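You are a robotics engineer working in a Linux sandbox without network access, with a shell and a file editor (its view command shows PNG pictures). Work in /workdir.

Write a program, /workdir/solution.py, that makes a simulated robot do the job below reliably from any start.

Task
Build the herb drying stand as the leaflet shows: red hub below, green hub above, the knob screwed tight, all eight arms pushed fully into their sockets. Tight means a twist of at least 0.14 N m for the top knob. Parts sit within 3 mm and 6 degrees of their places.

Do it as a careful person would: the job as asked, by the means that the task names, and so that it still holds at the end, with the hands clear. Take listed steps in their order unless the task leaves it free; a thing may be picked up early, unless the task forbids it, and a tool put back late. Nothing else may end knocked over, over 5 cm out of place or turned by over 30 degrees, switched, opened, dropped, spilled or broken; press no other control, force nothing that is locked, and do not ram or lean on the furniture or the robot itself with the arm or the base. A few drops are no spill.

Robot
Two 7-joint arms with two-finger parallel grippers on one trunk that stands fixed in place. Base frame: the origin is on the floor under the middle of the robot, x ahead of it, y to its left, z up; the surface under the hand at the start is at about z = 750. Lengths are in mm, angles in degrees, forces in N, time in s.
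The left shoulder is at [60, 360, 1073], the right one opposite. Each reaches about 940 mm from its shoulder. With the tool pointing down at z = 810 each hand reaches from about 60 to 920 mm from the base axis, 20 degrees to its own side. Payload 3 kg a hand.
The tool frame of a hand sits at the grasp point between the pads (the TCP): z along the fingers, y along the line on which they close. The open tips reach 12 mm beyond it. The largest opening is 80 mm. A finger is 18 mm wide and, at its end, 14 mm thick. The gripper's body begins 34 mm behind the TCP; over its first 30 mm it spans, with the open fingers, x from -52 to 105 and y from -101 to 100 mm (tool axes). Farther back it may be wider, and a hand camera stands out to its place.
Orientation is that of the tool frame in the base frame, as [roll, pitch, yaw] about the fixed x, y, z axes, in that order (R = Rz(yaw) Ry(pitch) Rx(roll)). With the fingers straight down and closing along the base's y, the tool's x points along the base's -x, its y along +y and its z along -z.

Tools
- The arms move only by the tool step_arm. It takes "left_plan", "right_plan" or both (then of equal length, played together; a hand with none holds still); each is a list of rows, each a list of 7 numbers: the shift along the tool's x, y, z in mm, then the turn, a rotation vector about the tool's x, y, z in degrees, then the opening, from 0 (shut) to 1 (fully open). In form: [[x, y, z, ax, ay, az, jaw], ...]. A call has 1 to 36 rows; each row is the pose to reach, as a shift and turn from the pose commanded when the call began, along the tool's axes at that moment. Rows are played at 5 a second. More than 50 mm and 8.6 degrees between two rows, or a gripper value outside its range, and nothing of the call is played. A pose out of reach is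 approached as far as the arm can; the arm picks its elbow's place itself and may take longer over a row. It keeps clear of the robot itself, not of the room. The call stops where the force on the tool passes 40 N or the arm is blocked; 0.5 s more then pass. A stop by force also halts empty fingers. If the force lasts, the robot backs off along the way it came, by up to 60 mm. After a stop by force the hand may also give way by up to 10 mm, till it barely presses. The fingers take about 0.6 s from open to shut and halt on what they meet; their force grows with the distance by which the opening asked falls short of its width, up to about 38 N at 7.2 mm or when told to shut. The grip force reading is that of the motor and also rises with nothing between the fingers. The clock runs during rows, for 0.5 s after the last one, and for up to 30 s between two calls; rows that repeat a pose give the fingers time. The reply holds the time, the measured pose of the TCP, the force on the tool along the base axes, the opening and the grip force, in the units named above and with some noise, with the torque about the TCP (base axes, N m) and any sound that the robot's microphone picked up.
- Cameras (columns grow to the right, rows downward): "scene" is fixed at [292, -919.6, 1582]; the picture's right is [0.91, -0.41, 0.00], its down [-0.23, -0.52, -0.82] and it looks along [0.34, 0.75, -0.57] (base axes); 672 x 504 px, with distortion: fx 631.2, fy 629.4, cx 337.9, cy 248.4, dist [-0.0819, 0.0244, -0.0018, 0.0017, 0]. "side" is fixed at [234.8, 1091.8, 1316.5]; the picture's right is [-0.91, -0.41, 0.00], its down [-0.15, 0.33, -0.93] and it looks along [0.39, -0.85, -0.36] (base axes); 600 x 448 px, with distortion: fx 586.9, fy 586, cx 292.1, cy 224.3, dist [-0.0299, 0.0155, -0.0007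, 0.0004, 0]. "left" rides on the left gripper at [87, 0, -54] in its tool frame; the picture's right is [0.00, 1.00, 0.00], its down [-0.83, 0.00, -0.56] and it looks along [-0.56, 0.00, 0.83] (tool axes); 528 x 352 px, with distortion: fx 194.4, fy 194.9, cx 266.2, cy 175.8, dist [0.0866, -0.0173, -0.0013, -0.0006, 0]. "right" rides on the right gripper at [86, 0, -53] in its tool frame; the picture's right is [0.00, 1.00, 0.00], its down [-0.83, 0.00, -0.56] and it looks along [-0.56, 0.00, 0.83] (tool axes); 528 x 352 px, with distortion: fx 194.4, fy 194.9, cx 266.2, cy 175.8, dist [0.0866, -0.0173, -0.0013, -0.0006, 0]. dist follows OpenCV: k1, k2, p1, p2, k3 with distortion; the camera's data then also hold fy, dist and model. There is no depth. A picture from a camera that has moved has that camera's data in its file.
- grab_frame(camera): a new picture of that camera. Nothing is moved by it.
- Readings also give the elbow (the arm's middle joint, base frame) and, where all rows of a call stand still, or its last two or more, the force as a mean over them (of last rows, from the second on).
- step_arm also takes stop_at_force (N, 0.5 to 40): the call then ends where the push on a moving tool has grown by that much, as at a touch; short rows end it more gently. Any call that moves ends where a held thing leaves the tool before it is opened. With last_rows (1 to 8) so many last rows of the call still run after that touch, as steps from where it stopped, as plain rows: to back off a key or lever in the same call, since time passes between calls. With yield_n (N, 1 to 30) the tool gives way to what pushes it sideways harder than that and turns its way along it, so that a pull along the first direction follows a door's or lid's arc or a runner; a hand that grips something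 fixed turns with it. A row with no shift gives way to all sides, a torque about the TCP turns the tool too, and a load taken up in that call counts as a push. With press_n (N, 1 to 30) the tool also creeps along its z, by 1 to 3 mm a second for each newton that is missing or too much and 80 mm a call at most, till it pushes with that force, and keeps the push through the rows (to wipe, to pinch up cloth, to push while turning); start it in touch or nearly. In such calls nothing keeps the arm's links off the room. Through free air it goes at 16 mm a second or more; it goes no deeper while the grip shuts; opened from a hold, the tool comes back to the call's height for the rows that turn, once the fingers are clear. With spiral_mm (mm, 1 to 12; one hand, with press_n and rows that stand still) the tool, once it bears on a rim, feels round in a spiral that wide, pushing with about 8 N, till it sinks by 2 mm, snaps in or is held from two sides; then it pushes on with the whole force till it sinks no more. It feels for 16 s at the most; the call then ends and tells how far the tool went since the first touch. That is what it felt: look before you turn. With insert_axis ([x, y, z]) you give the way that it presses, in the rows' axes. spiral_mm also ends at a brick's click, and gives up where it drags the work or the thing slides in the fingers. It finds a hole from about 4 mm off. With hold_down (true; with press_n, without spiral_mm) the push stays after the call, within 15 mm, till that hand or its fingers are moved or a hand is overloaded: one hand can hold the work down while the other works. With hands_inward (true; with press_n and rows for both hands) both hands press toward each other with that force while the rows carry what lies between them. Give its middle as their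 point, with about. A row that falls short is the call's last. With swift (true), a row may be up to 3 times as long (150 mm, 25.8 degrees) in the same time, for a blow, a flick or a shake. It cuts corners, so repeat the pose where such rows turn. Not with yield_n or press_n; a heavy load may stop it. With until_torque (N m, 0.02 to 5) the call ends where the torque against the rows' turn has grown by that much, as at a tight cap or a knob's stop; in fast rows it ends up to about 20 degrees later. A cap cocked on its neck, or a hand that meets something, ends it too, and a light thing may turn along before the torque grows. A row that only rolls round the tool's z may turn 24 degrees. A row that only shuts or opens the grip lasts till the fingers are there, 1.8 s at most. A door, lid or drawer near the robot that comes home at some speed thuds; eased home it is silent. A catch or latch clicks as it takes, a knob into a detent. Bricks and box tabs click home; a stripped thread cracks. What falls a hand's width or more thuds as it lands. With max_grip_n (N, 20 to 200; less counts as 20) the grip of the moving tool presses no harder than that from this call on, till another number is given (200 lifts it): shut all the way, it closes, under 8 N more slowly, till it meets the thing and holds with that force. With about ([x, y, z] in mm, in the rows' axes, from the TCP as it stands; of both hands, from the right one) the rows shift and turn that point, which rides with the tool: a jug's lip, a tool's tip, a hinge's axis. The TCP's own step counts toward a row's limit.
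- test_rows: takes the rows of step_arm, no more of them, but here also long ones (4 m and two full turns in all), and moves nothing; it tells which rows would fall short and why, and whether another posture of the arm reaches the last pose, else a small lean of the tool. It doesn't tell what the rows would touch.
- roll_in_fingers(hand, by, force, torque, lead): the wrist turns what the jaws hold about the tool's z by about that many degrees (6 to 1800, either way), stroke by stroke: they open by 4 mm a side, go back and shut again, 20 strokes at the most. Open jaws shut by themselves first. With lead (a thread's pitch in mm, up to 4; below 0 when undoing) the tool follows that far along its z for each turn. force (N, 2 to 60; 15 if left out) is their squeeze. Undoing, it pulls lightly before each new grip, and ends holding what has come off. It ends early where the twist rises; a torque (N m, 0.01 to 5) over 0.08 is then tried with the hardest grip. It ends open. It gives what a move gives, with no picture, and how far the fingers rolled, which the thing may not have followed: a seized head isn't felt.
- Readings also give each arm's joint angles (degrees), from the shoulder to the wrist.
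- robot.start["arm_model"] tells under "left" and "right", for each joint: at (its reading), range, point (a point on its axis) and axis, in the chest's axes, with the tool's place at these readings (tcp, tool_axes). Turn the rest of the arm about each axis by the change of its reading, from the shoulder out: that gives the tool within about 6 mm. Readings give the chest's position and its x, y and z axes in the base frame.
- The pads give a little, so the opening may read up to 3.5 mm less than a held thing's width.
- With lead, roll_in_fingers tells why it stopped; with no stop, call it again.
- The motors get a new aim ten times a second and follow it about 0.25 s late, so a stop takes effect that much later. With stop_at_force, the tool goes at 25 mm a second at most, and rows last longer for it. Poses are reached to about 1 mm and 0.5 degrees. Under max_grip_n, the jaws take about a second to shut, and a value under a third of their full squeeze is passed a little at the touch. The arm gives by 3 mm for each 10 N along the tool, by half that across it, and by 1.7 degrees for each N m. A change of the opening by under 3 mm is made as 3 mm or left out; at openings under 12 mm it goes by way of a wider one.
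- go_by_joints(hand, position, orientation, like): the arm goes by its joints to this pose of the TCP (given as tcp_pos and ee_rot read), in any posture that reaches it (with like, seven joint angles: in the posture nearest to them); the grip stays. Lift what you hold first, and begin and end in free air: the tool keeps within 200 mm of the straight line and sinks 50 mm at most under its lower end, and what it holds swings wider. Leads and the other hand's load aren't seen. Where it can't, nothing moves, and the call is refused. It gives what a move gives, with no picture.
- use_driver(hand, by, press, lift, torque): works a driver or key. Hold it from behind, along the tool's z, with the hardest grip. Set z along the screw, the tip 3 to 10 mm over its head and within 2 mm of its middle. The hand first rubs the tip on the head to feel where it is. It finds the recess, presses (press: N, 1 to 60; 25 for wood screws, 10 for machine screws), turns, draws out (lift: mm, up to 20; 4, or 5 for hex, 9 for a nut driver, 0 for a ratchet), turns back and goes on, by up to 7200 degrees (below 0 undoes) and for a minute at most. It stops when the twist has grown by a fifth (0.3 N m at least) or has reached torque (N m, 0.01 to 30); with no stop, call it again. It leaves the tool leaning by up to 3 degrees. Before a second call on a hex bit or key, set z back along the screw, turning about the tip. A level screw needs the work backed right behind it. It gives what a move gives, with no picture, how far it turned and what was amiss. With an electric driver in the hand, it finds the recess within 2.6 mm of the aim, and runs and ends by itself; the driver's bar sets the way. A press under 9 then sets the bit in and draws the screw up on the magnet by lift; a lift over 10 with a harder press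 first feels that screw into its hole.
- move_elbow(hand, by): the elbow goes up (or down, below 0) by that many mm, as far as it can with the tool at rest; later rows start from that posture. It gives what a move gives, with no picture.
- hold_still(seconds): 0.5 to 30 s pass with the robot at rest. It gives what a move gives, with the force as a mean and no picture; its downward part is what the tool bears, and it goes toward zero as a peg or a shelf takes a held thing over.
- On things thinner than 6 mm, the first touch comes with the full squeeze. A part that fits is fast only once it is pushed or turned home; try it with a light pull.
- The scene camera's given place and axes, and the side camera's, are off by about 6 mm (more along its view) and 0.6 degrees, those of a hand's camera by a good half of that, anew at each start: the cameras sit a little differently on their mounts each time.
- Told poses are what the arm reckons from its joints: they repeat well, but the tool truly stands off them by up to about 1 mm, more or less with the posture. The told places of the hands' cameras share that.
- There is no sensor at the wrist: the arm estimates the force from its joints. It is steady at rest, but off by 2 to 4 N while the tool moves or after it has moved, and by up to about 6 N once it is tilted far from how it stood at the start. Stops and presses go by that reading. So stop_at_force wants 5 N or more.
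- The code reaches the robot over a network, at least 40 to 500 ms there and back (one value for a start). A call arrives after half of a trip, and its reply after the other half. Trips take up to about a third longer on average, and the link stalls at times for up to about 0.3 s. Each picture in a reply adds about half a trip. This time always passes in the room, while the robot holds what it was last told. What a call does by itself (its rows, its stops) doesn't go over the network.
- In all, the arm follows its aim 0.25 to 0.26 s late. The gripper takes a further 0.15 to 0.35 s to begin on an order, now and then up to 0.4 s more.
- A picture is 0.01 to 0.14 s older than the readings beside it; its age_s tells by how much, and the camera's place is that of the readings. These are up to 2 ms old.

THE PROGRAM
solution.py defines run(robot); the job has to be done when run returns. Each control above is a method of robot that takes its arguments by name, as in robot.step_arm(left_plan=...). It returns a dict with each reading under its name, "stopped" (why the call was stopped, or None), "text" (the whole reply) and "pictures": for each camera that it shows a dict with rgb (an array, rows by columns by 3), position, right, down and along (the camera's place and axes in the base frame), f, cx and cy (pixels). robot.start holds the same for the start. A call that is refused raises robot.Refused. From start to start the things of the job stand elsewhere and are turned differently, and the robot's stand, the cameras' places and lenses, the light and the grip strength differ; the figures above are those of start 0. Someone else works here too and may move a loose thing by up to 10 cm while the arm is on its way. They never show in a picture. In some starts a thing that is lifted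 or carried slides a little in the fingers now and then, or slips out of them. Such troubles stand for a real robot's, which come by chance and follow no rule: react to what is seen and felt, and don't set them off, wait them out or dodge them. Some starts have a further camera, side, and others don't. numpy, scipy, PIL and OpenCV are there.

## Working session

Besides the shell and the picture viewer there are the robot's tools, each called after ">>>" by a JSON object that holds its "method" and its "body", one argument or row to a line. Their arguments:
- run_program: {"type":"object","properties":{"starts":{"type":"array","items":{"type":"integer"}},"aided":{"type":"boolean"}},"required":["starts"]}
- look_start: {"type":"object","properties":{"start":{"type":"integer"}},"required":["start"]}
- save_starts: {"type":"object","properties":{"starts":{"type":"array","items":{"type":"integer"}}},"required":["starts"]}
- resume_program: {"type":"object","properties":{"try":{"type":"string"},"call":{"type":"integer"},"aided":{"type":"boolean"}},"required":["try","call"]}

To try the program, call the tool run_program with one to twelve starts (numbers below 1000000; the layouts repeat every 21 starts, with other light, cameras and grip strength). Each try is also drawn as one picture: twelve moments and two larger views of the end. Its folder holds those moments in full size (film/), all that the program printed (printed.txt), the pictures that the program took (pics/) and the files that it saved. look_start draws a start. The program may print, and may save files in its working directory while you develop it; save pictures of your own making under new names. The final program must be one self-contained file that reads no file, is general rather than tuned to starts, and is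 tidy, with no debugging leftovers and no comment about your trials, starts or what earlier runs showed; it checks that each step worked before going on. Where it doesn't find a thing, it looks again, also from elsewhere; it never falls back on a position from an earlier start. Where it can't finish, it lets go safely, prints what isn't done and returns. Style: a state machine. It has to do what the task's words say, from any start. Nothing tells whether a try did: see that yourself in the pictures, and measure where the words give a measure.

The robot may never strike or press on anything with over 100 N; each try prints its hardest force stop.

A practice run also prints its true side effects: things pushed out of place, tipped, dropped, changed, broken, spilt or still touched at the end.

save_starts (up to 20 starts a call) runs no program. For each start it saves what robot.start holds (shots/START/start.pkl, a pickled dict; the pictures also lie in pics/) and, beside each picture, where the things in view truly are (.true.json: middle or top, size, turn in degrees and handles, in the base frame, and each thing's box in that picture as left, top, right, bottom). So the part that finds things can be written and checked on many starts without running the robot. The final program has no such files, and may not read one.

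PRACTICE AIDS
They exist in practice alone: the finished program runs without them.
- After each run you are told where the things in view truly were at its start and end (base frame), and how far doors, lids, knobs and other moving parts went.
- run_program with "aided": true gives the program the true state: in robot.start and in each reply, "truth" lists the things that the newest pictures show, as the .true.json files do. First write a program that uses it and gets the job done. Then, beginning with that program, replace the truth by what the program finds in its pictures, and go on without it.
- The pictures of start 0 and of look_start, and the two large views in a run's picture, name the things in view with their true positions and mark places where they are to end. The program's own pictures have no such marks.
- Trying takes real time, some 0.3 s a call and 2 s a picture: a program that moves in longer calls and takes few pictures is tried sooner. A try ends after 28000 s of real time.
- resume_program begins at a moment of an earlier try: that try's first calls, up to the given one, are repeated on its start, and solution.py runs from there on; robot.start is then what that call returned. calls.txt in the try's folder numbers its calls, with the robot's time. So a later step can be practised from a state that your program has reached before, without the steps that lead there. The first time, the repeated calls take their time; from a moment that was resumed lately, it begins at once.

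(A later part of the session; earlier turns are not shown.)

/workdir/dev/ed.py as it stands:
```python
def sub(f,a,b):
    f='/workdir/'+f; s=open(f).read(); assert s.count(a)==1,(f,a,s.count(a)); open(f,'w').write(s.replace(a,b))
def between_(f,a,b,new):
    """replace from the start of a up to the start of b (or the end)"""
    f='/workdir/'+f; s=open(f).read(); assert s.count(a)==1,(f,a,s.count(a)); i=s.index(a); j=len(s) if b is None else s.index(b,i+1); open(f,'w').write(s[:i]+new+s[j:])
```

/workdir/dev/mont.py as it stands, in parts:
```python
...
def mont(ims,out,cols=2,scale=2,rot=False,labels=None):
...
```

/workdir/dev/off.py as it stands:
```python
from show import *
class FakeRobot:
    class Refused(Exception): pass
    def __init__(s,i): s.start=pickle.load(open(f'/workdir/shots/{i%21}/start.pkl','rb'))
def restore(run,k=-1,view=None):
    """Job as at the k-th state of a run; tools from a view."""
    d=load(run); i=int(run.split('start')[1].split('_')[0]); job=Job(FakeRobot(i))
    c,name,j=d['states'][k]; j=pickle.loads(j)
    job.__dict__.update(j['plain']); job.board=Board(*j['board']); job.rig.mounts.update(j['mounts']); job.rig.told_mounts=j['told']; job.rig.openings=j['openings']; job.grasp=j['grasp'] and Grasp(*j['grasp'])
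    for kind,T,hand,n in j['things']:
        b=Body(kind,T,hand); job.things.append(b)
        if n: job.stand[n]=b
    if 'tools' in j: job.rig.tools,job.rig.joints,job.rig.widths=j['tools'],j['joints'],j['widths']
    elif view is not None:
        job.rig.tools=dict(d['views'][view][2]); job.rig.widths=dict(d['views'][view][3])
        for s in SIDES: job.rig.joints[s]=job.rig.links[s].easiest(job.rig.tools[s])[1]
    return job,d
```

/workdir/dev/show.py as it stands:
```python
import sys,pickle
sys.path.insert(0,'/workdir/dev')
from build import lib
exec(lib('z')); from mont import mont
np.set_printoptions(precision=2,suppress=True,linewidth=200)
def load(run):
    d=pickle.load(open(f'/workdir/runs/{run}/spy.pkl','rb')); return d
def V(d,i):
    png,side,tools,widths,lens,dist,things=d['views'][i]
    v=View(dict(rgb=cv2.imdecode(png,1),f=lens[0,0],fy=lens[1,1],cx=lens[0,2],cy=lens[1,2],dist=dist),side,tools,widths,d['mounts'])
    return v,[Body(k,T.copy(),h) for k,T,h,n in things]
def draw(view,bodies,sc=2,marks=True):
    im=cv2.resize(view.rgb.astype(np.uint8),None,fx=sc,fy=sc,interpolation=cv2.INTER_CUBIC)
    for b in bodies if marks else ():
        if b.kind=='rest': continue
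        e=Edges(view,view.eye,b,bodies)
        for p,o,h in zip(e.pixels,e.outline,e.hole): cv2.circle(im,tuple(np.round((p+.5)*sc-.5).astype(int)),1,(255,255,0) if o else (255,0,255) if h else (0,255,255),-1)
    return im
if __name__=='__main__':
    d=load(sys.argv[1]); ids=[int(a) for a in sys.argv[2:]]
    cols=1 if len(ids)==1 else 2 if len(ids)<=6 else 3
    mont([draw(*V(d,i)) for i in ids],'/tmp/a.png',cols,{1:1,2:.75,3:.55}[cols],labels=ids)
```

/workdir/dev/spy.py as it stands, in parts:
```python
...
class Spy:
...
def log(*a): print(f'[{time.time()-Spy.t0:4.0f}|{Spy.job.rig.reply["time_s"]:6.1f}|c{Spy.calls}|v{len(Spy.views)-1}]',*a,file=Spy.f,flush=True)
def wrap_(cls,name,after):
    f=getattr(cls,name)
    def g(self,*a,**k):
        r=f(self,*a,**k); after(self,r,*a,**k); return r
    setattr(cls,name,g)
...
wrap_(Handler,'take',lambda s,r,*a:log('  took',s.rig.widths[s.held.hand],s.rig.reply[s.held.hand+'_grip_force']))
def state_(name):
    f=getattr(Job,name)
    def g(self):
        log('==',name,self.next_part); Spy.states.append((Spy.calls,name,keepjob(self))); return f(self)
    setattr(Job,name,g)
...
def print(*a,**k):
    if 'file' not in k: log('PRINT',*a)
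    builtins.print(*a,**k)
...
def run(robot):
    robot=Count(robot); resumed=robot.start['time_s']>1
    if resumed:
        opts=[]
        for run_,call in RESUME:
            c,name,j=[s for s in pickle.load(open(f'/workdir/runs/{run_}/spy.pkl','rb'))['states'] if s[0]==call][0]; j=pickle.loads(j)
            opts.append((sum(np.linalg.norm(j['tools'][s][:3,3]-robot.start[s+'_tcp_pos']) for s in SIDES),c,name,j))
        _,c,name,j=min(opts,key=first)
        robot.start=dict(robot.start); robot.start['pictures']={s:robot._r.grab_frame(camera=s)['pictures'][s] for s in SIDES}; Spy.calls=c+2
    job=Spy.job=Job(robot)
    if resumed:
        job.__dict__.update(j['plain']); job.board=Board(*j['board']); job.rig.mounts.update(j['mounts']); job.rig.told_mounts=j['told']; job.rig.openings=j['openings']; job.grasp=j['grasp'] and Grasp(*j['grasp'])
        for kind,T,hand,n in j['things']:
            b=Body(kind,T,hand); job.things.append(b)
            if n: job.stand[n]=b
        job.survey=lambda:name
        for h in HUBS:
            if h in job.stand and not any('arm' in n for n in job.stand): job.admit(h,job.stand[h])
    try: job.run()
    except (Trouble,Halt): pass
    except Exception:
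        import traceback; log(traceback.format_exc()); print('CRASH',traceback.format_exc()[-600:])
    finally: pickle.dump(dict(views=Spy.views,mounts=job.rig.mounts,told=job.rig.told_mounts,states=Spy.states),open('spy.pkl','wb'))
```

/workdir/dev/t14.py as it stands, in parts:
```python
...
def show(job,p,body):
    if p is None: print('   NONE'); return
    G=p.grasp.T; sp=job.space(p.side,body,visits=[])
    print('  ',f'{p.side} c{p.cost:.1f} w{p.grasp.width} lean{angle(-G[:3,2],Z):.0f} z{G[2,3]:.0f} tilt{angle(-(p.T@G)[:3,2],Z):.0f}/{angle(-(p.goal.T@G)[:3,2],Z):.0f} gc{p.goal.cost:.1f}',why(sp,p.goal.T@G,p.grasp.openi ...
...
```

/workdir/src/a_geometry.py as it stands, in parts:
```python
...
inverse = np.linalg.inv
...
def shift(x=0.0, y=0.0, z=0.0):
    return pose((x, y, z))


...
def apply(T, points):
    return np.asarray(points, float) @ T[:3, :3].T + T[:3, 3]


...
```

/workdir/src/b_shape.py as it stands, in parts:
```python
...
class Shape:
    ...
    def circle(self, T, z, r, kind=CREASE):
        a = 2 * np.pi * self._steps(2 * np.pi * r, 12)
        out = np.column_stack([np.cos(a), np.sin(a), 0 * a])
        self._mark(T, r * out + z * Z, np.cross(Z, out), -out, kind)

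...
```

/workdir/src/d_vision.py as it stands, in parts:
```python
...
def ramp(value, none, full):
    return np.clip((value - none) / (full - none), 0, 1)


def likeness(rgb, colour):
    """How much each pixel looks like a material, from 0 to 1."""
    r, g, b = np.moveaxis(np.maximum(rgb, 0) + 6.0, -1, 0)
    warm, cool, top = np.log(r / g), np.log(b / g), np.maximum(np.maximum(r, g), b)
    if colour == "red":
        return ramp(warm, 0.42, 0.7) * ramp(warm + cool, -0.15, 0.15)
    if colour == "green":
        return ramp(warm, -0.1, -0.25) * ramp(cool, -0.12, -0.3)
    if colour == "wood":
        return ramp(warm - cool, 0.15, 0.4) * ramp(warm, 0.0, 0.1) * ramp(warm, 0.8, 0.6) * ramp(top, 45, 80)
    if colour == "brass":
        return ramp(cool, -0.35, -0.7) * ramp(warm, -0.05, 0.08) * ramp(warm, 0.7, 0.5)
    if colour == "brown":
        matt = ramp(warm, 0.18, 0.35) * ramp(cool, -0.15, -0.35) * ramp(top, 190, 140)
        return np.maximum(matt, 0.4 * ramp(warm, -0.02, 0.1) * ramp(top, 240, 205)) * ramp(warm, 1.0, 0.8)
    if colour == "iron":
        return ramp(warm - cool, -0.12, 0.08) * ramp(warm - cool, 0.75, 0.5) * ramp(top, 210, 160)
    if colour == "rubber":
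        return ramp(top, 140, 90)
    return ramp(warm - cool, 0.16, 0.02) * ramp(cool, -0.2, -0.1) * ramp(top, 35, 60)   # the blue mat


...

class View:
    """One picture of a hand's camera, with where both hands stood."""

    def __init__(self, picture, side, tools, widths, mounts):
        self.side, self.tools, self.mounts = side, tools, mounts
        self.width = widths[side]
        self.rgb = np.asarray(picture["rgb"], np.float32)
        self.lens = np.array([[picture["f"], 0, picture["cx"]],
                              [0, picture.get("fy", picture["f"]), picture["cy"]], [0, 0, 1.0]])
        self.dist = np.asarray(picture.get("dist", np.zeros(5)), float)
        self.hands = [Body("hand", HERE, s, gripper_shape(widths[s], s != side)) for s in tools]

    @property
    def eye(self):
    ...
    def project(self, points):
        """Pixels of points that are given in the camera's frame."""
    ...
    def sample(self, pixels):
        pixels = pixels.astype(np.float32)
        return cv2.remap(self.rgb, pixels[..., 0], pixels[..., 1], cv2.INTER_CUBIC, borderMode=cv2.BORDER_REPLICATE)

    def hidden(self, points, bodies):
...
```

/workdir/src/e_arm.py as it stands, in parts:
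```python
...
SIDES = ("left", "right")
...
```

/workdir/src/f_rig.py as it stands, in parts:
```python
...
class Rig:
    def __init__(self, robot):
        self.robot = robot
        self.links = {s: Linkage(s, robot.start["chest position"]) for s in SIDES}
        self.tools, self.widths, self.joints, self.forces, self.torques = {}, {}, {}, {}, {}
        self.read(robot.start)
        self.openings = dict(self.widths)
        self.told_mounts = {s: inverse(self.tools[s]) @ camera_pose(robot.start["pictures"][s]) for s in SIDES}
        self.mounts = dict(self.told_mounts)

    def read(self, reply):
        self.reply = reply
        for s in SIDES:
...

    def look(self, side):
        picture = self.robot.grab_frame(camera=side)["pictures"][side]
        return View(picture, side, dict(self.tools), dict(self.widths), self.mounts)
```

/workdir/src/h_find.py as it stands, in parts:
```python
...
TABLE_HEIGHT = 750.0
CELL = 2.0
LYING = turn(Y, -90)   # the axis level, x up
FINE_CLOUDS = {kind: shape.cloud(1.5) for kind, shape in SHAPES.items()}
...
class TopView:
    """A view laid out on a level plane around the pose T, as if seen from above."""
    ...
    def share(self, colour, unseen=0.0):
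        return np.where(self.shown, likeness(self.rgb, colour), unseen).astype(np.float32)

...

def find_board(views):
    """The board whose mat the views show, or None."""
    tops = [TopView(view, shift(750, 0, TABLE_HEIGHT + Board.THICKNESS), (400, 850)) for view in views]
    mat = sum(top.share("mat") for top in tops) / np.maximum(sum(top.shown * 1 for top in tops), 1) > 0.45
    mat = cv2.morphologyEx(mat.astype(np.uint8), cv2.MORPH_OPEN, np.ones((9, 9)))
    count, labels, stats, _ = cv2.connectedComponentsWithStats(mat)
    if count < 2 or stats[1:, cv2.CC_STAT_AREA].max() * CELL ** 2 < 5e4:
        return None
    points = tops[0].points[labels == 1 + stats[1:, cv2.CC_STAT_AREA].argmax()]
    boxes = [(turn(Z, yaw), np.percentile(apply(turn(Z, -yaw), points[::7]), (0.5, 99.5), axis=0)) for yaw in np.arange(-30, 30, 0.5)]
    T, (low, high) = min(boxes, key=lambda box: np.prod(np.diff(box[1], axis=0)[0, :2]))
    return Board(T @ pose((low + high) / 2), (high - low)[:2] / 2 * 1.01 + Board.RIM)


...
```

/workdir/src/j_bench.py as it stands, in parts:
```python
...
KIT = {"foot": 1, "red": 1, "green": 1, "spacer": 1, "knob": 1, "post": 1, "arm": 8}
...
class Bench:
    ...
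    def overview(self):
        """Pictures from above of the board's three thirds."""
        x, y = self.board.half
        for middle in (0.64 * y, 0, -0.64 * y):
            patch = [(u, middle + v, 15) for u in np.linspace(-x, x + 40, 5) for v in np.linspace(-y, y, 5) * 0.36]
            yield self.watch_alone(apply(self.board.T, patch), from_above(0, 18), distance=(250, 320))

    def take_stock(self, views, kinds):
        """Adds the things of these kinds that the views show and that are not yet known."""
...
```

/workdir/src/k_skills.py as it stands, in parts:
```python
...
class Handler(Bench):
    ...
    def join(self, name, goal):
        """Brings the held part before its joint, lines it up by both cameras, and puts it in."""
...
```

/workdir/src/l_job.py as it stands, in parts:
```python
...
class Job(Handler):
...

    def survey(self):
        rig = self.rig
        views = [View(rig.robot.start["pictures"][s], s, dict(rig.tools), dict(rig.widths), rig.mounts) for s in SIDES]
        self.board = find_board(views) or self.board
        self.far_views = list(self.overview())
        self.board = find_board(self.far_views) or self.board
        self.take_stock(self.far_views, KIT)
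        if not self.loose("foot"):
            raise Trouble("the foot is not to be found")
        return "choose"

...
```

View /tmp/a.png

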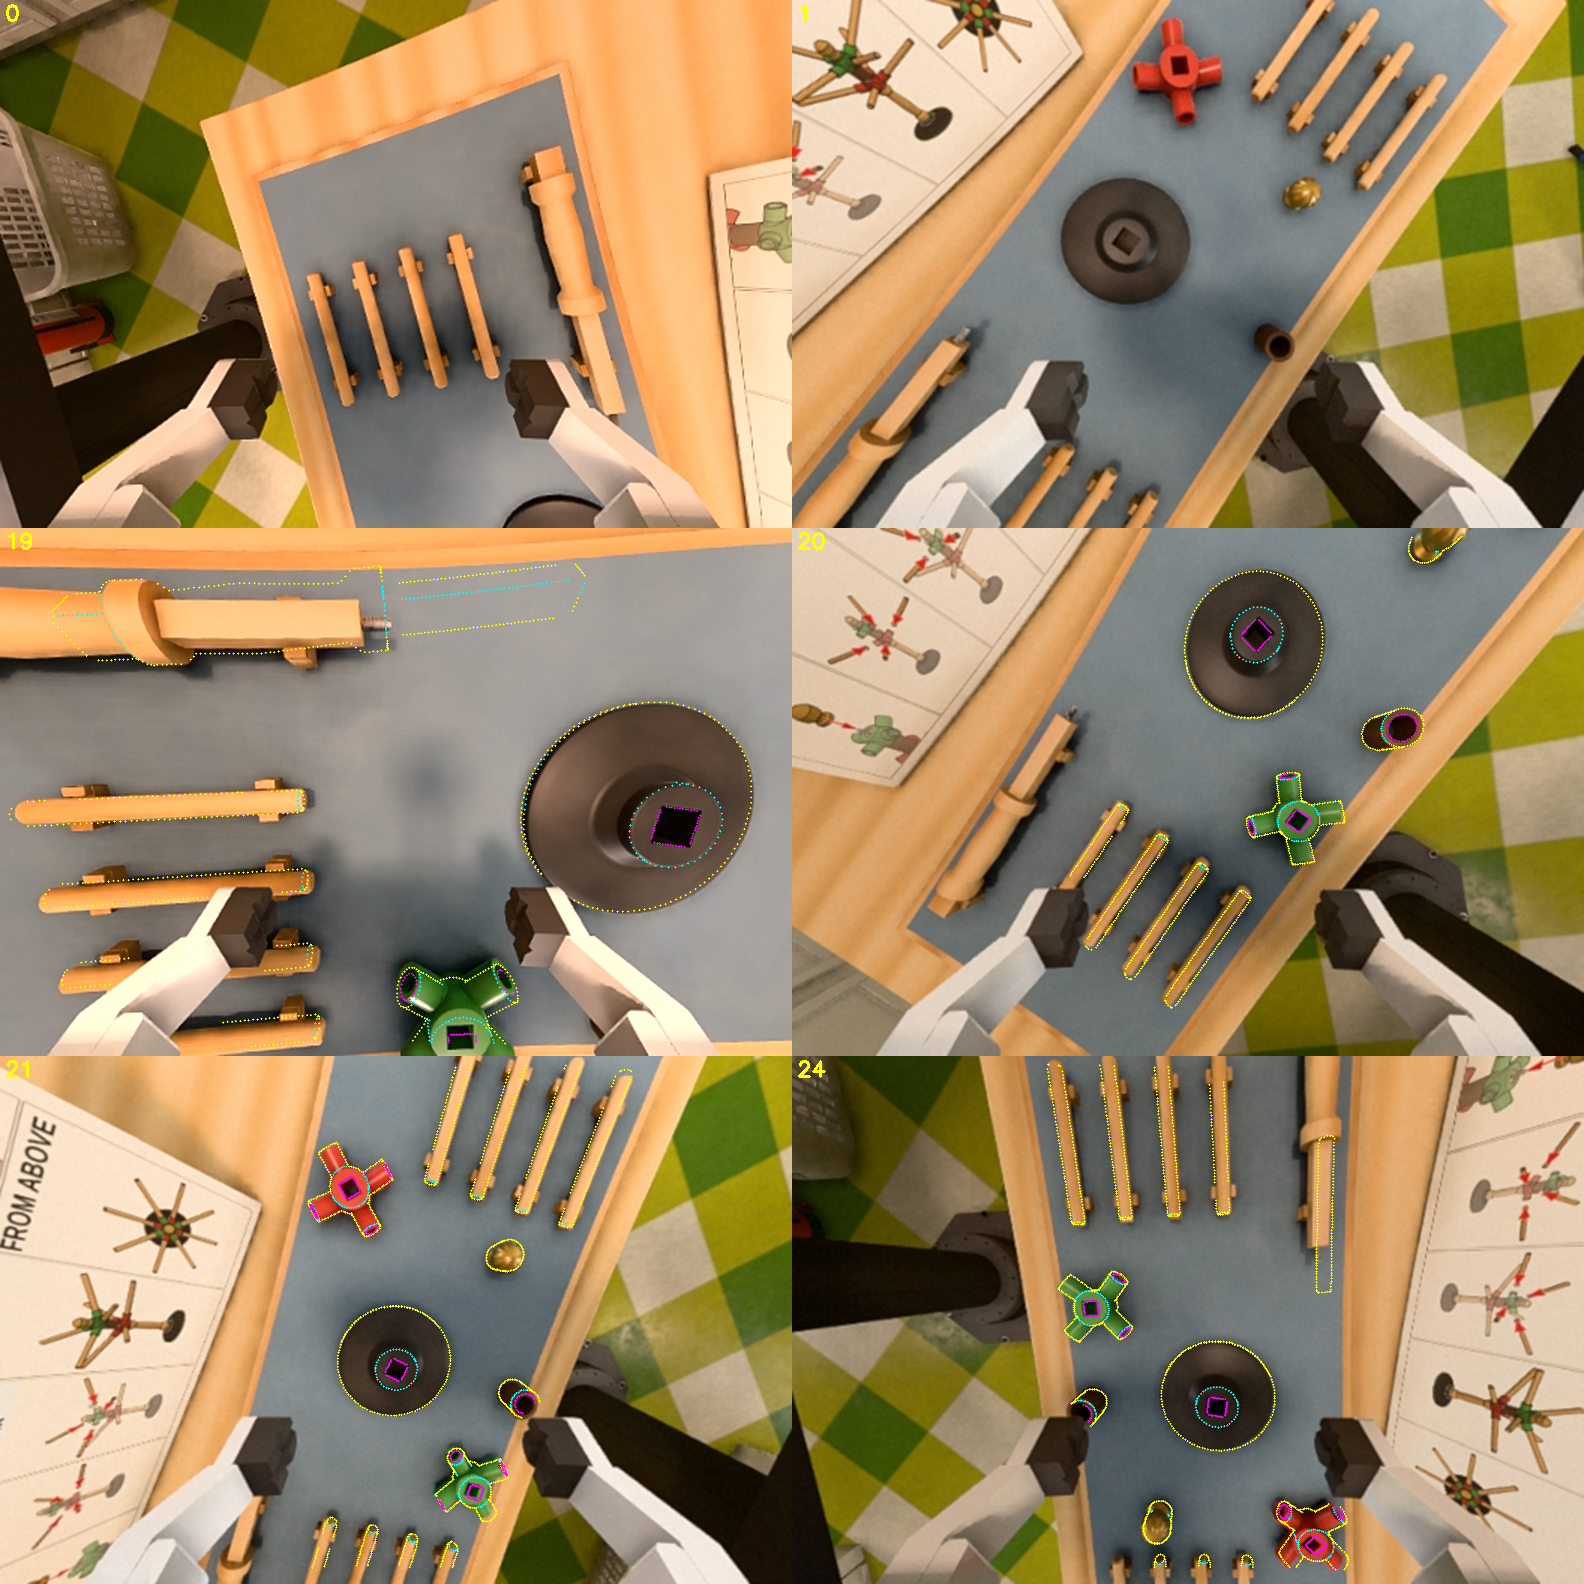

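```bash
cd /workdir && ls runs | tr '\n' ' '; cat > dev/t25.py <<'EOF'
from off import *
import glob,os
FY=[50,-50,-50,-100,-50,-150,0,50,50,-50,-50,-150,-50,0,0,-100,-100,0,-50,50,0]
def lg(c): c=np.asarray(c)+6; return np.array([np.log(c[...,0]/c[...,1]),np.log(c[...,2]/c[...,1])]).T
seen=set()
for p in sorted(glob.glob('/workdir/runs/*/spy.pkl'),reverse=True):
    run=p.split('/')[-2]; n=int(run.split('start')[1].split('_')[0])
    if n in seen or 'from' in run or 'resum' in run: continue
    d=load(run)
    if len(d['views'])<13 or len(d['views'][0])!=7: continue
    seen.add(n)
    out=[]
    for side in SIDES:
        mats=[];fing=[];tab=[]
        for i in range(13):
            v,_=V(d,i)
            if v.side!=side: continue
            top=TopView(v,shift(740,FY[n%21],759),(130,400)); c=top.rgb[top.shown]
            mats.append(c[::5])
            top=TopView(v,shift(920,FY[n%21],750),(20,400)); tab.append(top.rgb[top.shown][::3])
            pts=np.array([(10,s*(v.width/2+y),z) for s in (1,-1) for y in (12,15,18) for z in (-14,-18,-22,-26)],float)
            px=v.project(apply(inverse(v.mounts[side]),pts)); fing.append(v.sample(px[None])[0])
        m=np.vstack(mats); l=lg(m); rb=l[:,0]-l[:,1]; f=np.vstack(fing); lf=np.median(lg(f),0); t=np.vstack(tab); lt=np.median(lg(t),0)
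        out.append(f'{side[0]} mat{np.median(l,0)} rb{np.percentile(rb,(10,50,75))} top{np.median(m.max(1)):.0f} fing{lf} {np.median(f.max(1)):.0f} table{lt}')
    print(f'{n:2}',' | '.join(out),flush=True)
EOF
cd dev; OMP_NUM_THREADS=1 python3 t25.py
```

```text
003_start1 004_start0 005_start0 006_start13 007_start13 008_start0 009_start13 010_start13 011_start13 012_start13 013_start13 014_start13 015_start13 016_start13 017_start1 017_start11 017_start7 018_start0 018_start1 018_start11 018_start13 018_start5 018_start7 019_start5 020_start5 021_start1 021_start13 021_start5 021_start7 022_start1 022_start13 022_start5 022_start7 023_start13 023_start2 023_start3 023_start4 023_start5 023_start7 024_start13 025_start13 026_start0 026_start13 026_start2 026_start3 026_start5 026_start7 027_start7 028_start7 029_start1 029_start10 029_start11 029_start12 029_start13 029_start4 029_start5 029_start6 029_start8 029_start9 030_start15 030_start19 030_start22 030_start25 030_start26 030_start27 030_start28 030_start29 030_start31 030_start32 030_start33 030_start34 031_start15 032_start15 032_start23 032_start24 032_start26 032_start28 032_start30 032_start35 032_start37 032_start38 032_start39 032_start41 032_start42 42 l mat[-0.05  0.01] rb[-0.17 -0.06  0.2 ] top159 fing[ 0.05 -0.04] 199 table[ 0.22 -0.26] | r mat[-0.04   nan] rb[nan nan nan] top158 fing[ 0.06 -0.05] 203 table[0.23  nan]
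41 l mat[-0.1   0.06] rb[-0.28 -0.16 -0.05] top167 fing[ 0. -0.] 253 table[ 0.18 -0.32] | r mat[-0.13  0.06] rb[-0.3  -0.19  0.02] top134 fing[-0.02  0.02] 212 table[ 0.21 -0.33]
39 l mat[-0.04 -0.  ] rb[-0.12 -0.04  0.27] top140 fing[ 0.07 -0.08] 194 table[ 0.28 -0.36] | r mat[-0.04   nan] rb[nan nan nan] top136 fing[ 0.07 -0.07] 163 table[0.28  nan]
38 l mat[-0.07  0.03] rb[-0.23 -0.1   0.03] top141 fing[ 0.03 -0.02] 221 table[ 0.22 -0.29] | r mat[-0.04  0.01] rb[-0.14 -0.05  0.19] top146 fing[ 0.05 -0.03] 213 table[ 0.26 -0.33]
37 l mat[-0.02  0.01] rb[-0.1  -0.02  0.27] top163 fing[ 0.07 -0.05] 247 table[ 0.2  -0.31] | r mat[-0.03   nan] rb[nan nan nan] top154 fing[ 0.06 -0.05] 246 table[ 0.22 -0.32]
35 l mat[-0.03  0.03] rb[-0.19 -0.06  0.15] top133 fing[ 0.07 -0.05] 199 table[ 0.28 -0.32] | r mat[-0.04   nan] rb[nan nan nan] top154 fing[ 0.07 -0.07] 196 table[ 0.23 -0.31]
30 l mat[-0.03   nan] rb[nan nan nan] top144 fing[ 0.06 -0.07] 208 table[0.24  nan] | r mat[-0.03 -0.02] rb[-0.11 -0.    0.25] top156 fing[ 0.06 -0.05] 232 table[ 0.22 -0.31]
28 l mat[-0.03  0.02] rb[-0.16 -0.05  0.2 ] top139 fing[ 0.06 -0.03] 193 table[ 0.25 -0.27] | r mat[nan nan] rb[nan nan nan] top148 fing[ 0.05 -0.02] 200 table[0.23  nan]
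26 l mat[nan nan] rb[nan nan nan] top142 fing[ 0.16 -0.13] 210 table[nan nan] | r mat[-0.05 -0.01] rb[-0.15 -0.04  0.3 ] top111 fing[ 0.05 -0.06] 184 table[ 0.29 -0.46]
24 l mat[-0.03   nan] rb[nan nan nan] top162 fing[0.06 0.  ] 211 table[ 0.23 -0.25] | r mat[-0.06   nan] rb[nan nan nan] top146 fing[ 0.03 -0.04] 203 table[ 0.23 -0.29]
23 l mat[-0.06 -0.03] rb[-0.12 -0.03  0.28] top152 fing[ 0.04 -0.09] 220 table[ 0.23 -0.32] | r mat[-0.07 -0.01] rb[-0.16 -0.06  0.26] top145 fing[ 0.03 -0.07] 189 table[0.22  nan]
15 l mat[-0.07   nan] rb[nan nan nan] top162 fing[ 0.04 -0.04] 217 table[ 0.19 -0.29] | r mat[-0.03  0.03] rb[-0.14 -0.05  0.29] top137 fing[ 0.07 -0.03] 195 table[ 0.27 -0.31]
34 l mat[-0.06  0.02] rb[-0.22 -0.08  0.18] top135 fing[ 0.05 -0.05] 199 table[ 0.23 -0.28] | r mat[-0.1   0.03] rb[-0.22 -0.13  0.16] top141 fing[-0.   -0.03] 187 table[ 0.21 -0.3 ]
33 l mat[-0.04 -0.02] rb[-0.11 -0.02  0.21] top156 fing[ 0.05 -0.07] 220 table[ 0.22 -0.32] | r mat[-0.06   nan] rb[nan nan nan] top154 fing[ 0.03 -0.06] 213 table[ 0.23 -0.31]
32 l mat[nan nan] rb[nan nan nan] top146 fing[ 0.09 -0.07] 226 table[nan nan] | r mat[-0.08   nan] rb[nan nan nan] top135 fing[ 0.02 -0.03] 215 table[0.26  nan]
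31 l mat[-0.12  0.05] rb[-0.32 -0.17 -0.06] top151 fing[-0.02  0.01] 210 table[ 0.21 -0.33] | r mat[-0.12  0.06] rb[-0.32 -0.18 -0.03] top150 fing[-0.02  0.01] 198 table[ 0.21 -0.33]
29 l mat[nan nan] rb[nan nan nan] top134 fing[-0.   -0.04] 180 table[0.22  nan] | r mat[-0.07   nan] rb[nan nan nan] top122 fing[ 0.02 -0.08] 183 table[0.25  nan]
27 l mat[nan nan] rb[nan nan nan] top116 fing[ 0.07 -0.1 ] 169 table[nan nan] | r mat[-0.04 -0.05] rb[-0.1   0.01  0.3 ] top125 fing[ 0.07 -0.1 ] 178 table[ 0.29 -0.45]
25 l mat[-0.06   nan] rb[nan nan nan] top137 fing[ 0.04 -0.03] 181 table[0.27  nan] | r mat[-0.04  0.03] rb[-0.17 -0.06  0.09] top129 fing[ 0.06 -0.02] 202 table[ 0.3  -0.38]
22 l mat[-0.08   nan] rb[nan nan nan] top160 fing[ 0.03 -0.06] 192 table[0.17  nan] | r mat[nan nan] rb[nan nan nan] top159 fing[ 0.04 -0.06] 180 table[0.18  nan]
19 l mat[-0.09   nan] rb[nan nan nan] top157 fing[ 0.02 -0.02] 182 table[0.19  nan] | r mat[-0.12   nan] rb[nan nan nan] top162 fing[-0.   -0.03] 175 table[0.16  nan]
 9 l mat[-0.07 -0.02] rb[-0.13 -0.05  0.29] top118 fing[ 0.03 -0.06] 209 table[ 0.26 -0.45] | r mat[-0.09 -0.02] rb[-0.17 -0.07  0.26] top129 fing[ 0.01 -0.05] 227 table[ 0.24 -0.44]
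 8 l mat[-0.03   nan] rb[nan nan nan] top127 fing[ 0.07 -0.06] 212 table[0.28  nan] | r mat[nan nan] rb[nan nan nan] top127 fing[ 0.04 -0.04] 190 table[0.28  nan]
 6 l mat[-0.08  0.  ] rb[-0.21 -0.09  0.11] top140 fing[ 0.01 -0.05] 204 table[ 0.24 -0.37] | r mat[-0.06   nan] rb[nan nan nan] top139 fing[ 0.03 -0.1 ] 190 table[nan nan]
 5 l mat[-0.05 -0.01] rb[-0.13 -0.05  0.26] top140 fing[ 0.06 -0.09] 195 table[ 0.23 -0.32] | r mat[-0.08   nan] rb[nan nan nan] top161 fing[ 0.03 -0.04] 209 table[0.2 nan]
 4 l mat[-0.03   nan] rb[nan nan nan] top128 fing[ 0.07 -0.06] 190 table[ 0.29 -0.4 ] | r mat[-0.07   nan] rb[nan nan nan] top133 fing[ 0.04 -0.02] 184 table[nan nan]
13 l mat[-0.09  0.02] rb[-0.25 -0.12  0.1 ] top151 fing[ 0.03 -0.05] 201 table[ 0.18 -0.24] | r mat[-0.12  0.04] rb[-0.25 -0.16  0.13] top162 fing[-0.01 -0.03] 196 table[ 0.16 -0.25]
12 l mat[-0.11   nan] rb[nan nan nan] top123 fing[-0.   -0.01] 180 table[ 0.25 -0.4 ] | r mat[-0.08  0.02] rb[-0.22 -0.11  0.15] top125 fing[ 0.02 -0.01] 201 table[ 0.27 -0.42]
11 l mat[-0.02  0.  ] rb[-0.1  -0.03  0.26] top133 fing[ 0.08 -0.06] 176 table[ 0.25 -0.27] | r mat[-0.03   nan] rb[nan nan nan] top149 fing[ 0.06 -0.03] 199 table[0.25  nan]
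10 l mat[-0.08  0.02] rb[-0.22 -0.1   0.21] top163 fing[ 0.02 -0.06] 185 table[ 0.2  -0.29] | r mat[-0.06  0.02] rb[-0.21 -0.08  0.24] top158 fing[ 0.04 -0.05] 177 table[0.22  nan]
 1 l mat[-0.01   nan] rb[nan nan nan] top176 fing[ 0.06 -0.06] 247 table[0.08  nan] | r mat[-0.05 -0.03] rb[-0.14 -0.03  0.28] top131 fing[ 0.03 -0.05] 187 table[ 0.23 -0.33]
 7 l mat[-0.06   nan] rb[nan nan nan] top152 fing[ 0.01 -0.06] 250 table[ 0.26 -0.45] | r mat[-0.05 -0.01] rb[-0.09 -0.04  0.05] top175 fing[ 0.1  -0.28] 149 table[ 0.09 -0.11]
 3 l mat[-0.05  0.01] rb[-0.15 -0.06  0.24] top133 fing[ 0.05 -0.05] 177 table[ 0.25 -0.34] | r mat[-0.01  0.  ] rb[-0.13 -0.02  0.3 ] top136 fing[ 0.08 -0.05] 214 table[ 0.29 -0.35]
 2 l mat[-0.03 -0.02] rb[-0.1  -0.    0.34] top146 fing[ 0.08 -0.1 ] 179 table[ 0.26 -0.3 ] | r mat[-0.11 -0.  ] rb[-0.22 -0.1   0.23] top154 fing[ 0.   -0.07] 173 table[ 0.17 -0.28]
 0 l mat[-0.05  0.03] rb[-0.19 -0.08  0.16] top133 fing[ 0.04 -0.02] 191 table[ 0.26 -0.34] | r mat[-0.03  0.01] rb[-0.16 -0.04  0.11] top132 fing[ 0.06 -0.03] 193 table[ 0.28 -0.35]/workdir/dev/t25.py:4: RuntimeWarning: invalid value encountered in log
  def lg(c): c=np.asarray(c)+6; return np.array([np.log(c[...,0]/c[...,1]),np.log(c[...,2]/c[...,1])]).T
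```

```bash
cd /workdir/dev && cat > t26.py <<'EOF'
from off import *
FY=[50,-50,-50,-100,-50,-150,0,50,50,-50,-50,-150,-50,0,0,-100,-100,0,-50,50,0]
def lg(c): c=np.maximum(np.asarray(c),0)+6; return np.array([np.log(c[...,0]/c[...,1]),np.log(c[...,2]/c[...,1])]).T
run=sys.argv[1]; d=load(run); n=int(run.split('start')[1])
ims=[]
for i in map(int,sys.argv[2:]):
    v,_=V(d,i)
    top=TopView(v,shift(740,FY[n%21],759),(130,400)); l=lg(top.rgb[top.shown]) if top.shown.any() else np.zeros((1,2))
    pts=np.array([(x,s*(v.width/2+y),z) for s in (1,-1) for x,y,z in ((10,12,-14),(10,15,-18),(10,18,-18),(10,15,-22),(10,18,-26),(10,15,-26))],float)
    px=v.project(apply(inverse(v.mounts[v.side]),pts)); f=v.sample(px[None])[0]
    print(i,v.side,f'w{v.width:.0f}','mat',np.median(l,0),'fing',np.median(lg(f),0),np.median(f,0),'mean',lg(v.rgb.mean((0,1))),v.rgb.mean().round())
    im=v.rgb.astype(np.uint8).copy()
    for p in px: cv2.circle(im,tuple(np.round(p).astype(int)),1,(255,0,0),-1)
    ims.append(im)
mont(ims[:12],'/tmp/a.png',3,1)
EOF
OMP_NUM_THREADS=1 python3 t26.py 032_start26 0 1 2 3 4 8 9 10 11 12 19 20; OMP_NUM_THREADS=1 python3 t26.py 032_start41 0 1 8 9 26 27 28 50 70 100 150 200
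```

```text
0 left w80 mat [ 0.04 -0.05] fing [ 0.2  -0.18] [252.34 203.7  169.44] mean [ 0.22 -0.4 ] 129.0
1 right w80 mat [-0.05  0.  ] fing [ 0.06 -0.06] [242.33 227.83 212.81] mean [ 0.12 -0.26] 132.0
2 right w80 mat [-0.07  0.01] fing [ 0.04 -0.04] [227.62 220.14 211.5 ] mean [ 0.14 -0.3 ] 129.0
3 right w80 mat [-0.05 -0.02] fing [ 0.05 -0.06] [186.45 177.18 166.87] mean [ 0.09 -0.14] 105.0
4 right w80 mat [-0.04 -0.03] fing [ 0.03 -0.05] [195.02 189.79 180.38] mean [ 0.07 -0.11] 108.0
8 left w80 mat [ 0.03 -0.02] fing [ 0.17 -0.14] [221.58 186.28 162.22] mean [ 0.12 -0.17] 147.0
9 left w80 mat [ 0.05 -0.05] fing [ 0.15 -0.11] [194.47 166.23 148.06] mean [ 0.16 -0.16] 133.0
10 left w80 mat [ 0.04 -0.03] fing [ 0.13 -0.11] [180.44 156.78 141.76] mean [ 0.09 -0.14] 155.0
11 left w80 mat [ 0.06 -0.04] fing [ 0.17 -0.16] [153.82 128.76 110.01] mean [ 0.11 -0.15] 163.0
12 left w80 mat [ 0.04 -0.03] fing [ 0.13 -0.14] [244.11 213.11 182.98] mean [ 0.19 -0.2 ] 139.0
19 left w80 mat [ 0.04 -0.05] fing [ 0.05 -0.15] [250.95 237.48 203.12] mean [ 0.12 -0.16] 135.0
20 right w80 mat [-0.05 -0.01] fing [ 0.08 -0.08] [226.51 210.37 194.21] mean [ 0.13 -0.26] 124.0
0 left w80 mat [-0.1   0.05] fing [-0. -0.] [254.85 254.96 254.6 ] mean [ 0.09 -0.26] 145.0
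1 right w80 mat [-0.13  0.07] fing [-0.02  0.02] [216.96 221.16 227.25] mean [ 0.05 -0.13] 140.0
8 left w80 mat [-0.1   0.07] fing [ 0. -0.] [253.36 247.2  244.01] mean [ 0.   -0.03] 147.0
9 left w80 mat [-0.1   0.07] fing [ 0.02 -0.02] [195.56 192.61 191.05] mean [ 0.03 -0.04] 142.0
26 left w21 mat [ 0.12 -0.25] fing [-0. -0.] [254.99 255.   254.74] mean [ 0.1 -0.2] 173.0
27 right w80 mat [-0.13  0.09] fing [ 0.02 -0.06] [160.65 157.13 149.98] mean [ 0.04 -0.29] 123.0
28 right w80 mat [-0.13  0.07] fing [-0.02  0.04] [228.6  235.5  246.02] mean [-0.05 -0.02] 131.0
50 left w79 mat [-0.11  0.07] fing [ 0.07 -0.04] [220.77 205.86 198.12] mean [ 0.05 -0.11] 169.0
70 right w80 mat [-0.12  0.05] fing [-0.01  0.03] [208.99 214.42 216.94] mean [ 0.04 -0.06] 128.0
100 right w28 mat [-0.13  0.03] fing [-0.01 -0.01] [160.73 161.53 156.41] mean [ 0.04 -0.12] 139.0
150 left w80 mat [-0.09  0.05] fing [-0. -0.] [254.76 254.9  254.95] mean [ 0.02 -0.14] 161.0
200 left w29 mat [-0.09  0.03] fing [-0.  0.] [254.76 255.01 254.79] mean [ 0.05 -0.21] 156.0
```

View /tmp/a.png

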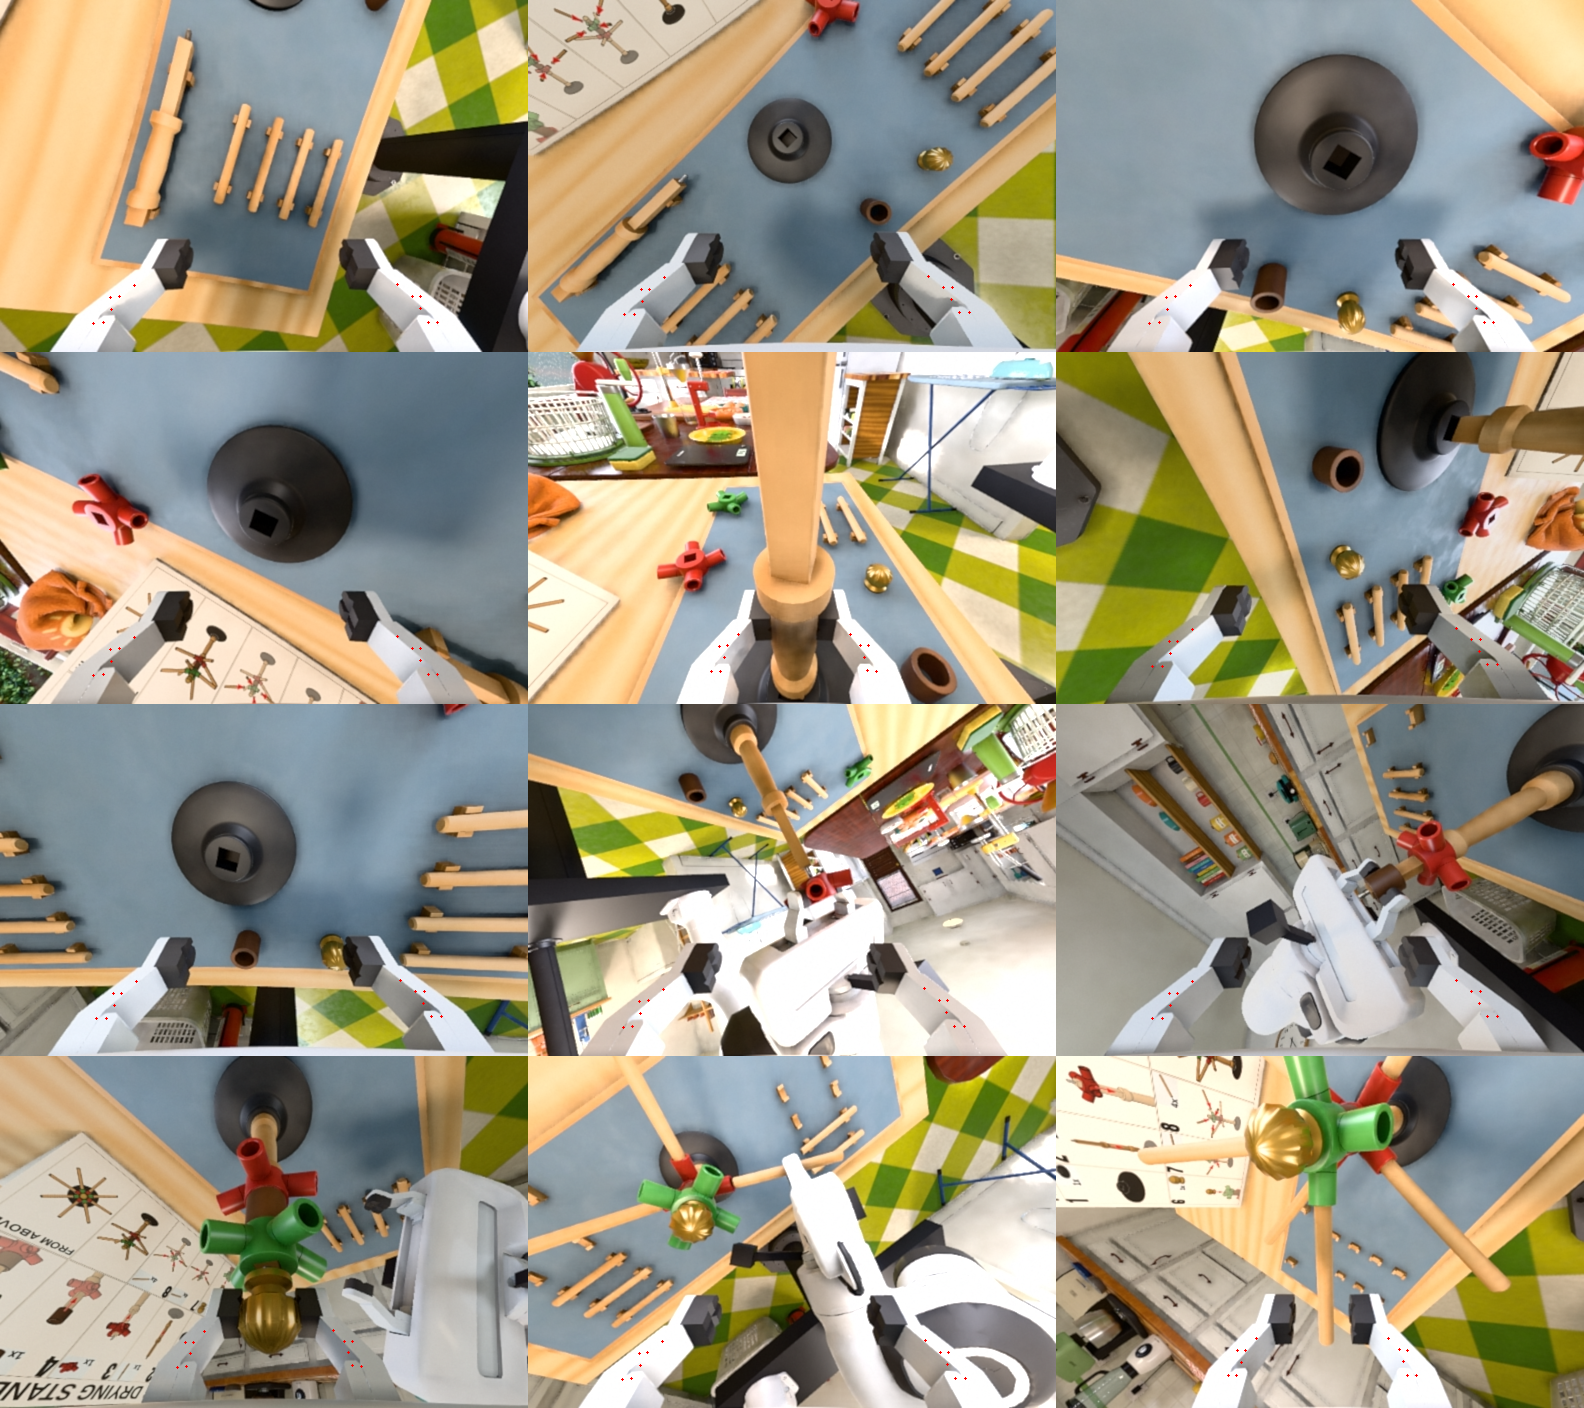

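```bash
cd /workdir && cat > /tmp/e5.py <<'EOF'
import sys; sys.path.insert(0,'/workdir/dev')
from ed import *
sub('src/d_vision.py','''    if colour == "rubber":
''','''    if colour == "dull":   # the mat under any colour cast
        return ramp(warm - cool, 0.4, 0.25) * ramp(cool, -0.28, -0.18) * ramp(top, 35, 60) * ramp(top, 245, 225)
    if colour == "rubber":
''')
sub('src/d_vision.py','''class View:
    """One picture of a hand's camera, with where both hands stood."""

    def __init__(self, picture, side, tools, widths, mounts):
        self.side, self.tools, self.mounts = side, tools, mounts
''','''class View:
    """One picture of a hand's camera, with where both hands stood. Mounts and colour gains may be amended later."""

    def __init__(self, picture, side, tools, widths, mounts, gains):
        self.side, self.tools, self.mounts, self.gains = side, tools, mounts, gains
''')
sub('src/d_vision.py','''        pixels = pixels.astype(np.float32)
        return cv2.remap(self.rgb, pixels[..., 0], pixels[..., 1], cv2.INTER_CUBIC, borderMode=cv2.BORDER_REPLICATE)
''','''        u, v = np.moveaxis(pixels.astype(np.float32), -1, 0)
        return cv2.remap(self.rgb, u, v, cv2.INTER_CUBIC, borderMode=cv2.BORDER_REPLICATE) * self.gains[self.side]
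''')
sub('src/f_rig.py','''        self.mounts = dict(self.told_mounts)
''','''        self.mounts = dict(self.told_mounts)
        self.gains = {s: np.ones(3, np.float32) for s in SIDES}
        self.first_views = [self.view(robot.start, s) for s in SIDES]
''')
sub('src/f_rig.py','''    def look(self, side):
        picture = self.robot.grab_frame(camera=side)["pictures"][side]
        return View(picture, side, dict(self.tools), dict(self.widths), self.mounts)
''','''    def view(self, reply, side):
        return View(reply["pictures"][side], side, dict(self.tools), dict(self.widths), self.mounts, self.gains)

    def look(self, side):
        return self.view(self.robot.grab_frame(camera=side), side)
''')
sub('src/h_find.py','''def find_board(views):''','''def colour_gains(views, board):
    """The factors for red, green and blue that would give the mat in the views its usual tint."""
    tops = [TopView(view, board.T, board.half) for view in views]
    rgb = np.vstack([top.rgb[top.share("dull") > 0.5] for top in tops])
    if len(rgb) * CELL ** 2 < 1e4:
        return 1.0
    gains = MAT_TINT / np.median(rgb / rgb[:, 1:2], axis=0)
    return gains / gains.mean()


def find_board(views):''')
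sub('src/h_find.py','''CELL = 2.0
''','''MAT_TINT = np.array([0.94, 1.0, 1.015])
CELL = 2.0
''')
between_('src/l_job.py','''    def survey(self):''','''        self.take_stock(self.far_views, KIT)''','''    def see_board(self):
        """Takes the cameras' colour casts and the board from the far views; tells if the board is as it was believed."""
        views, believed = self.rig.first_views + self.far_views, self.board
        for side in SIDES:
            self.rig.gains[side] *= colour_gains([view for view in views if view.side == side], believed)
        self.board = find_board(self.far_views or views) or believed
        return np.abs(np.r_[(self.board.T - believed.T)[:2, 3], self.board.half - believed.half]).max() < 25

    def survey(self):
        self.see_board()
        for _ in range(3):
            self.far_views = list(self.overview())
            if self.see_board():
                break
''')
sub('src/l_job.py','''        self.board = find_board(self.far_views) or self.board
        self.foot_home''','''        self.see_board()
        self.foot_home''')
sub('dev/show.py',"side,tools,widths,d['mounts'])","side,tools,widths,d['mounts'],d.setdefault('gains',{s:np.ones(3,np.float32) for s in SIDES}))")
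sub('dev/spy.py',"dict(views=Spy.views,mounts=job.rig.mounts,","dict(views=Spy.views,gains=job.rig.gains,mounts=job.rig.mounts,")
sub('dev/spy.py',"def state_(name):","wrap_(Job,'see_board',lambda s,r:log('board',r,s.board.T[:3,3],s.board.half,s.rig.gains))\ndef state_(name):")
EOF
python3 /tmp/e5.py; cat > dev/t27.py <<'EOF'
from off import *
import glob,os
FY=[50,-50,-50,-100,-50,-150,0,50,50,-50,-50,-150,-50,0,0,-100,-100,0,-50,50,0]
for n in sorted(int(p.split('/')[-2]) for p in glob.glob('/workdir/shots/*/start.pkl')):
    if n<int(sys.argv[1]): continue
    r=FakeRobot(0); r.start=pickle.load(open(f'/workdir/shots/{n}/start.pkl','rb')); job=Job(r)
    job.see_board(); g1={s:job.rig.gains[s].copy() for s in SIDES}; b1=job.board; job.see_board(); b=job.board
    print(n,*g1.values(),'|',*job.rig.gains.values(),(b1.T[:2,3]-(740,FY[n%21])).round(),b1.half.round(),(b.T[:2,3]-(740,FY[n%21])).round(),b.half.round(),flush=True)
EOF
```

```text
(no output)
```

>>> {"method": "save_starts", "body": {
  "starts": [26,100,101,102,103,104,105,106,107,108,109,110,111,112,113,114,115,116,117,118]
}}

```text
shots/26: start.pkl, pics/000_scene.true.json, pics/000_right.true.json, pics/000_left.true.json, pics/000_side.true.json
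shots/100: start.pkl, pics/000_scene.true.json, pics/000_right.true.json, pics/000_left.true.json, pics/000_side.true.json
shots/101: start.pkl, pics/000_scene.true.json, pics/000_right.true.json, pics/000_left.true.json, pics/000_side.true.json
shots/102: start.pkl, pics/000_scene.true.json, pics/000_right.true.json, pics/000_left.true.json, pics/000_side.true.json
shots/103: start.pkl, pics/000_scene.true.json, pics/000_right.true.json, pics/000_left.true.json, pics/000_side.true.json
shots/104: start.pkl, pics/000_scene.true.json, pics/000_right.true.json, pics/000_left.true.json, pics/000_side.true.json
shots/105: start.pkl, pics/000_scene.true.json, pics/000_right.true.json, pics/000_left.true.json, pics/000_side.true.json
shots/106: start.pkl, pics/000_scene.true.json, pics/000_right.true.json, pics/000_left.true.json, pics/000_side.true.json
shots/107: start.pkl, pics/000_scene.true.json, pics/000_right.true.json, pics/000_left.true.json, pics/000_side.true.json
shots/108: start.pkl, pics/000_scene.true.json, pics/000_right.true.json, pics/000_left.true.json, pics/000_side.true.json
shots/109: start.pkl, pics/000_scene.true.json, pics/000_right.true.json, pics/000_left.true.json, pics/000_side.true.json
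shots/110: start.pkl, pics/000_scene.true.json, pics/000_right.true.json, pics/000_left.true.json, pics/000_side.true.json
shots/111: start.pkl, pics/000_scene.true.json, pics/000_right.true.json, pics/000_left.true.json, pics/000_side.true.json
shots/112: start.pkl, pics/000_scene.true.json, pics/000_right.true.json, pics/000_left.true.json, pics/000_side.true.json
shots/113: start.pkl, pics/000_scene.true.json, pics/000_right.true.json, pics/000_left.true.json, pics/000_side.true.json
shots/114: start.pkl, pics/000_scene.true.json, pics/000_right.true.json, pics/000_left.true.json, pics/000_side.true.json
shots/115: start.pkl, pics/000_scene.true.json, pics/000_right.true.json, pics/000_left.true.json, pics/000_side.true.json
shots/116: start.pkl, pics/000_scene.true.json, pics/000_right.true.json, pics/000_left.true.json, pics/000_side.true.json
shots/117: start.pkl, pics/000_scene.true.json, pics/000_right.true.json, pics/000_left.true.json, pics/000_side.true.json
shots/118: start.pkl, pics/000_scene.true.json, pics/000_right.true.json, pics/000_left.true.json, pics/000_side.true.json
```

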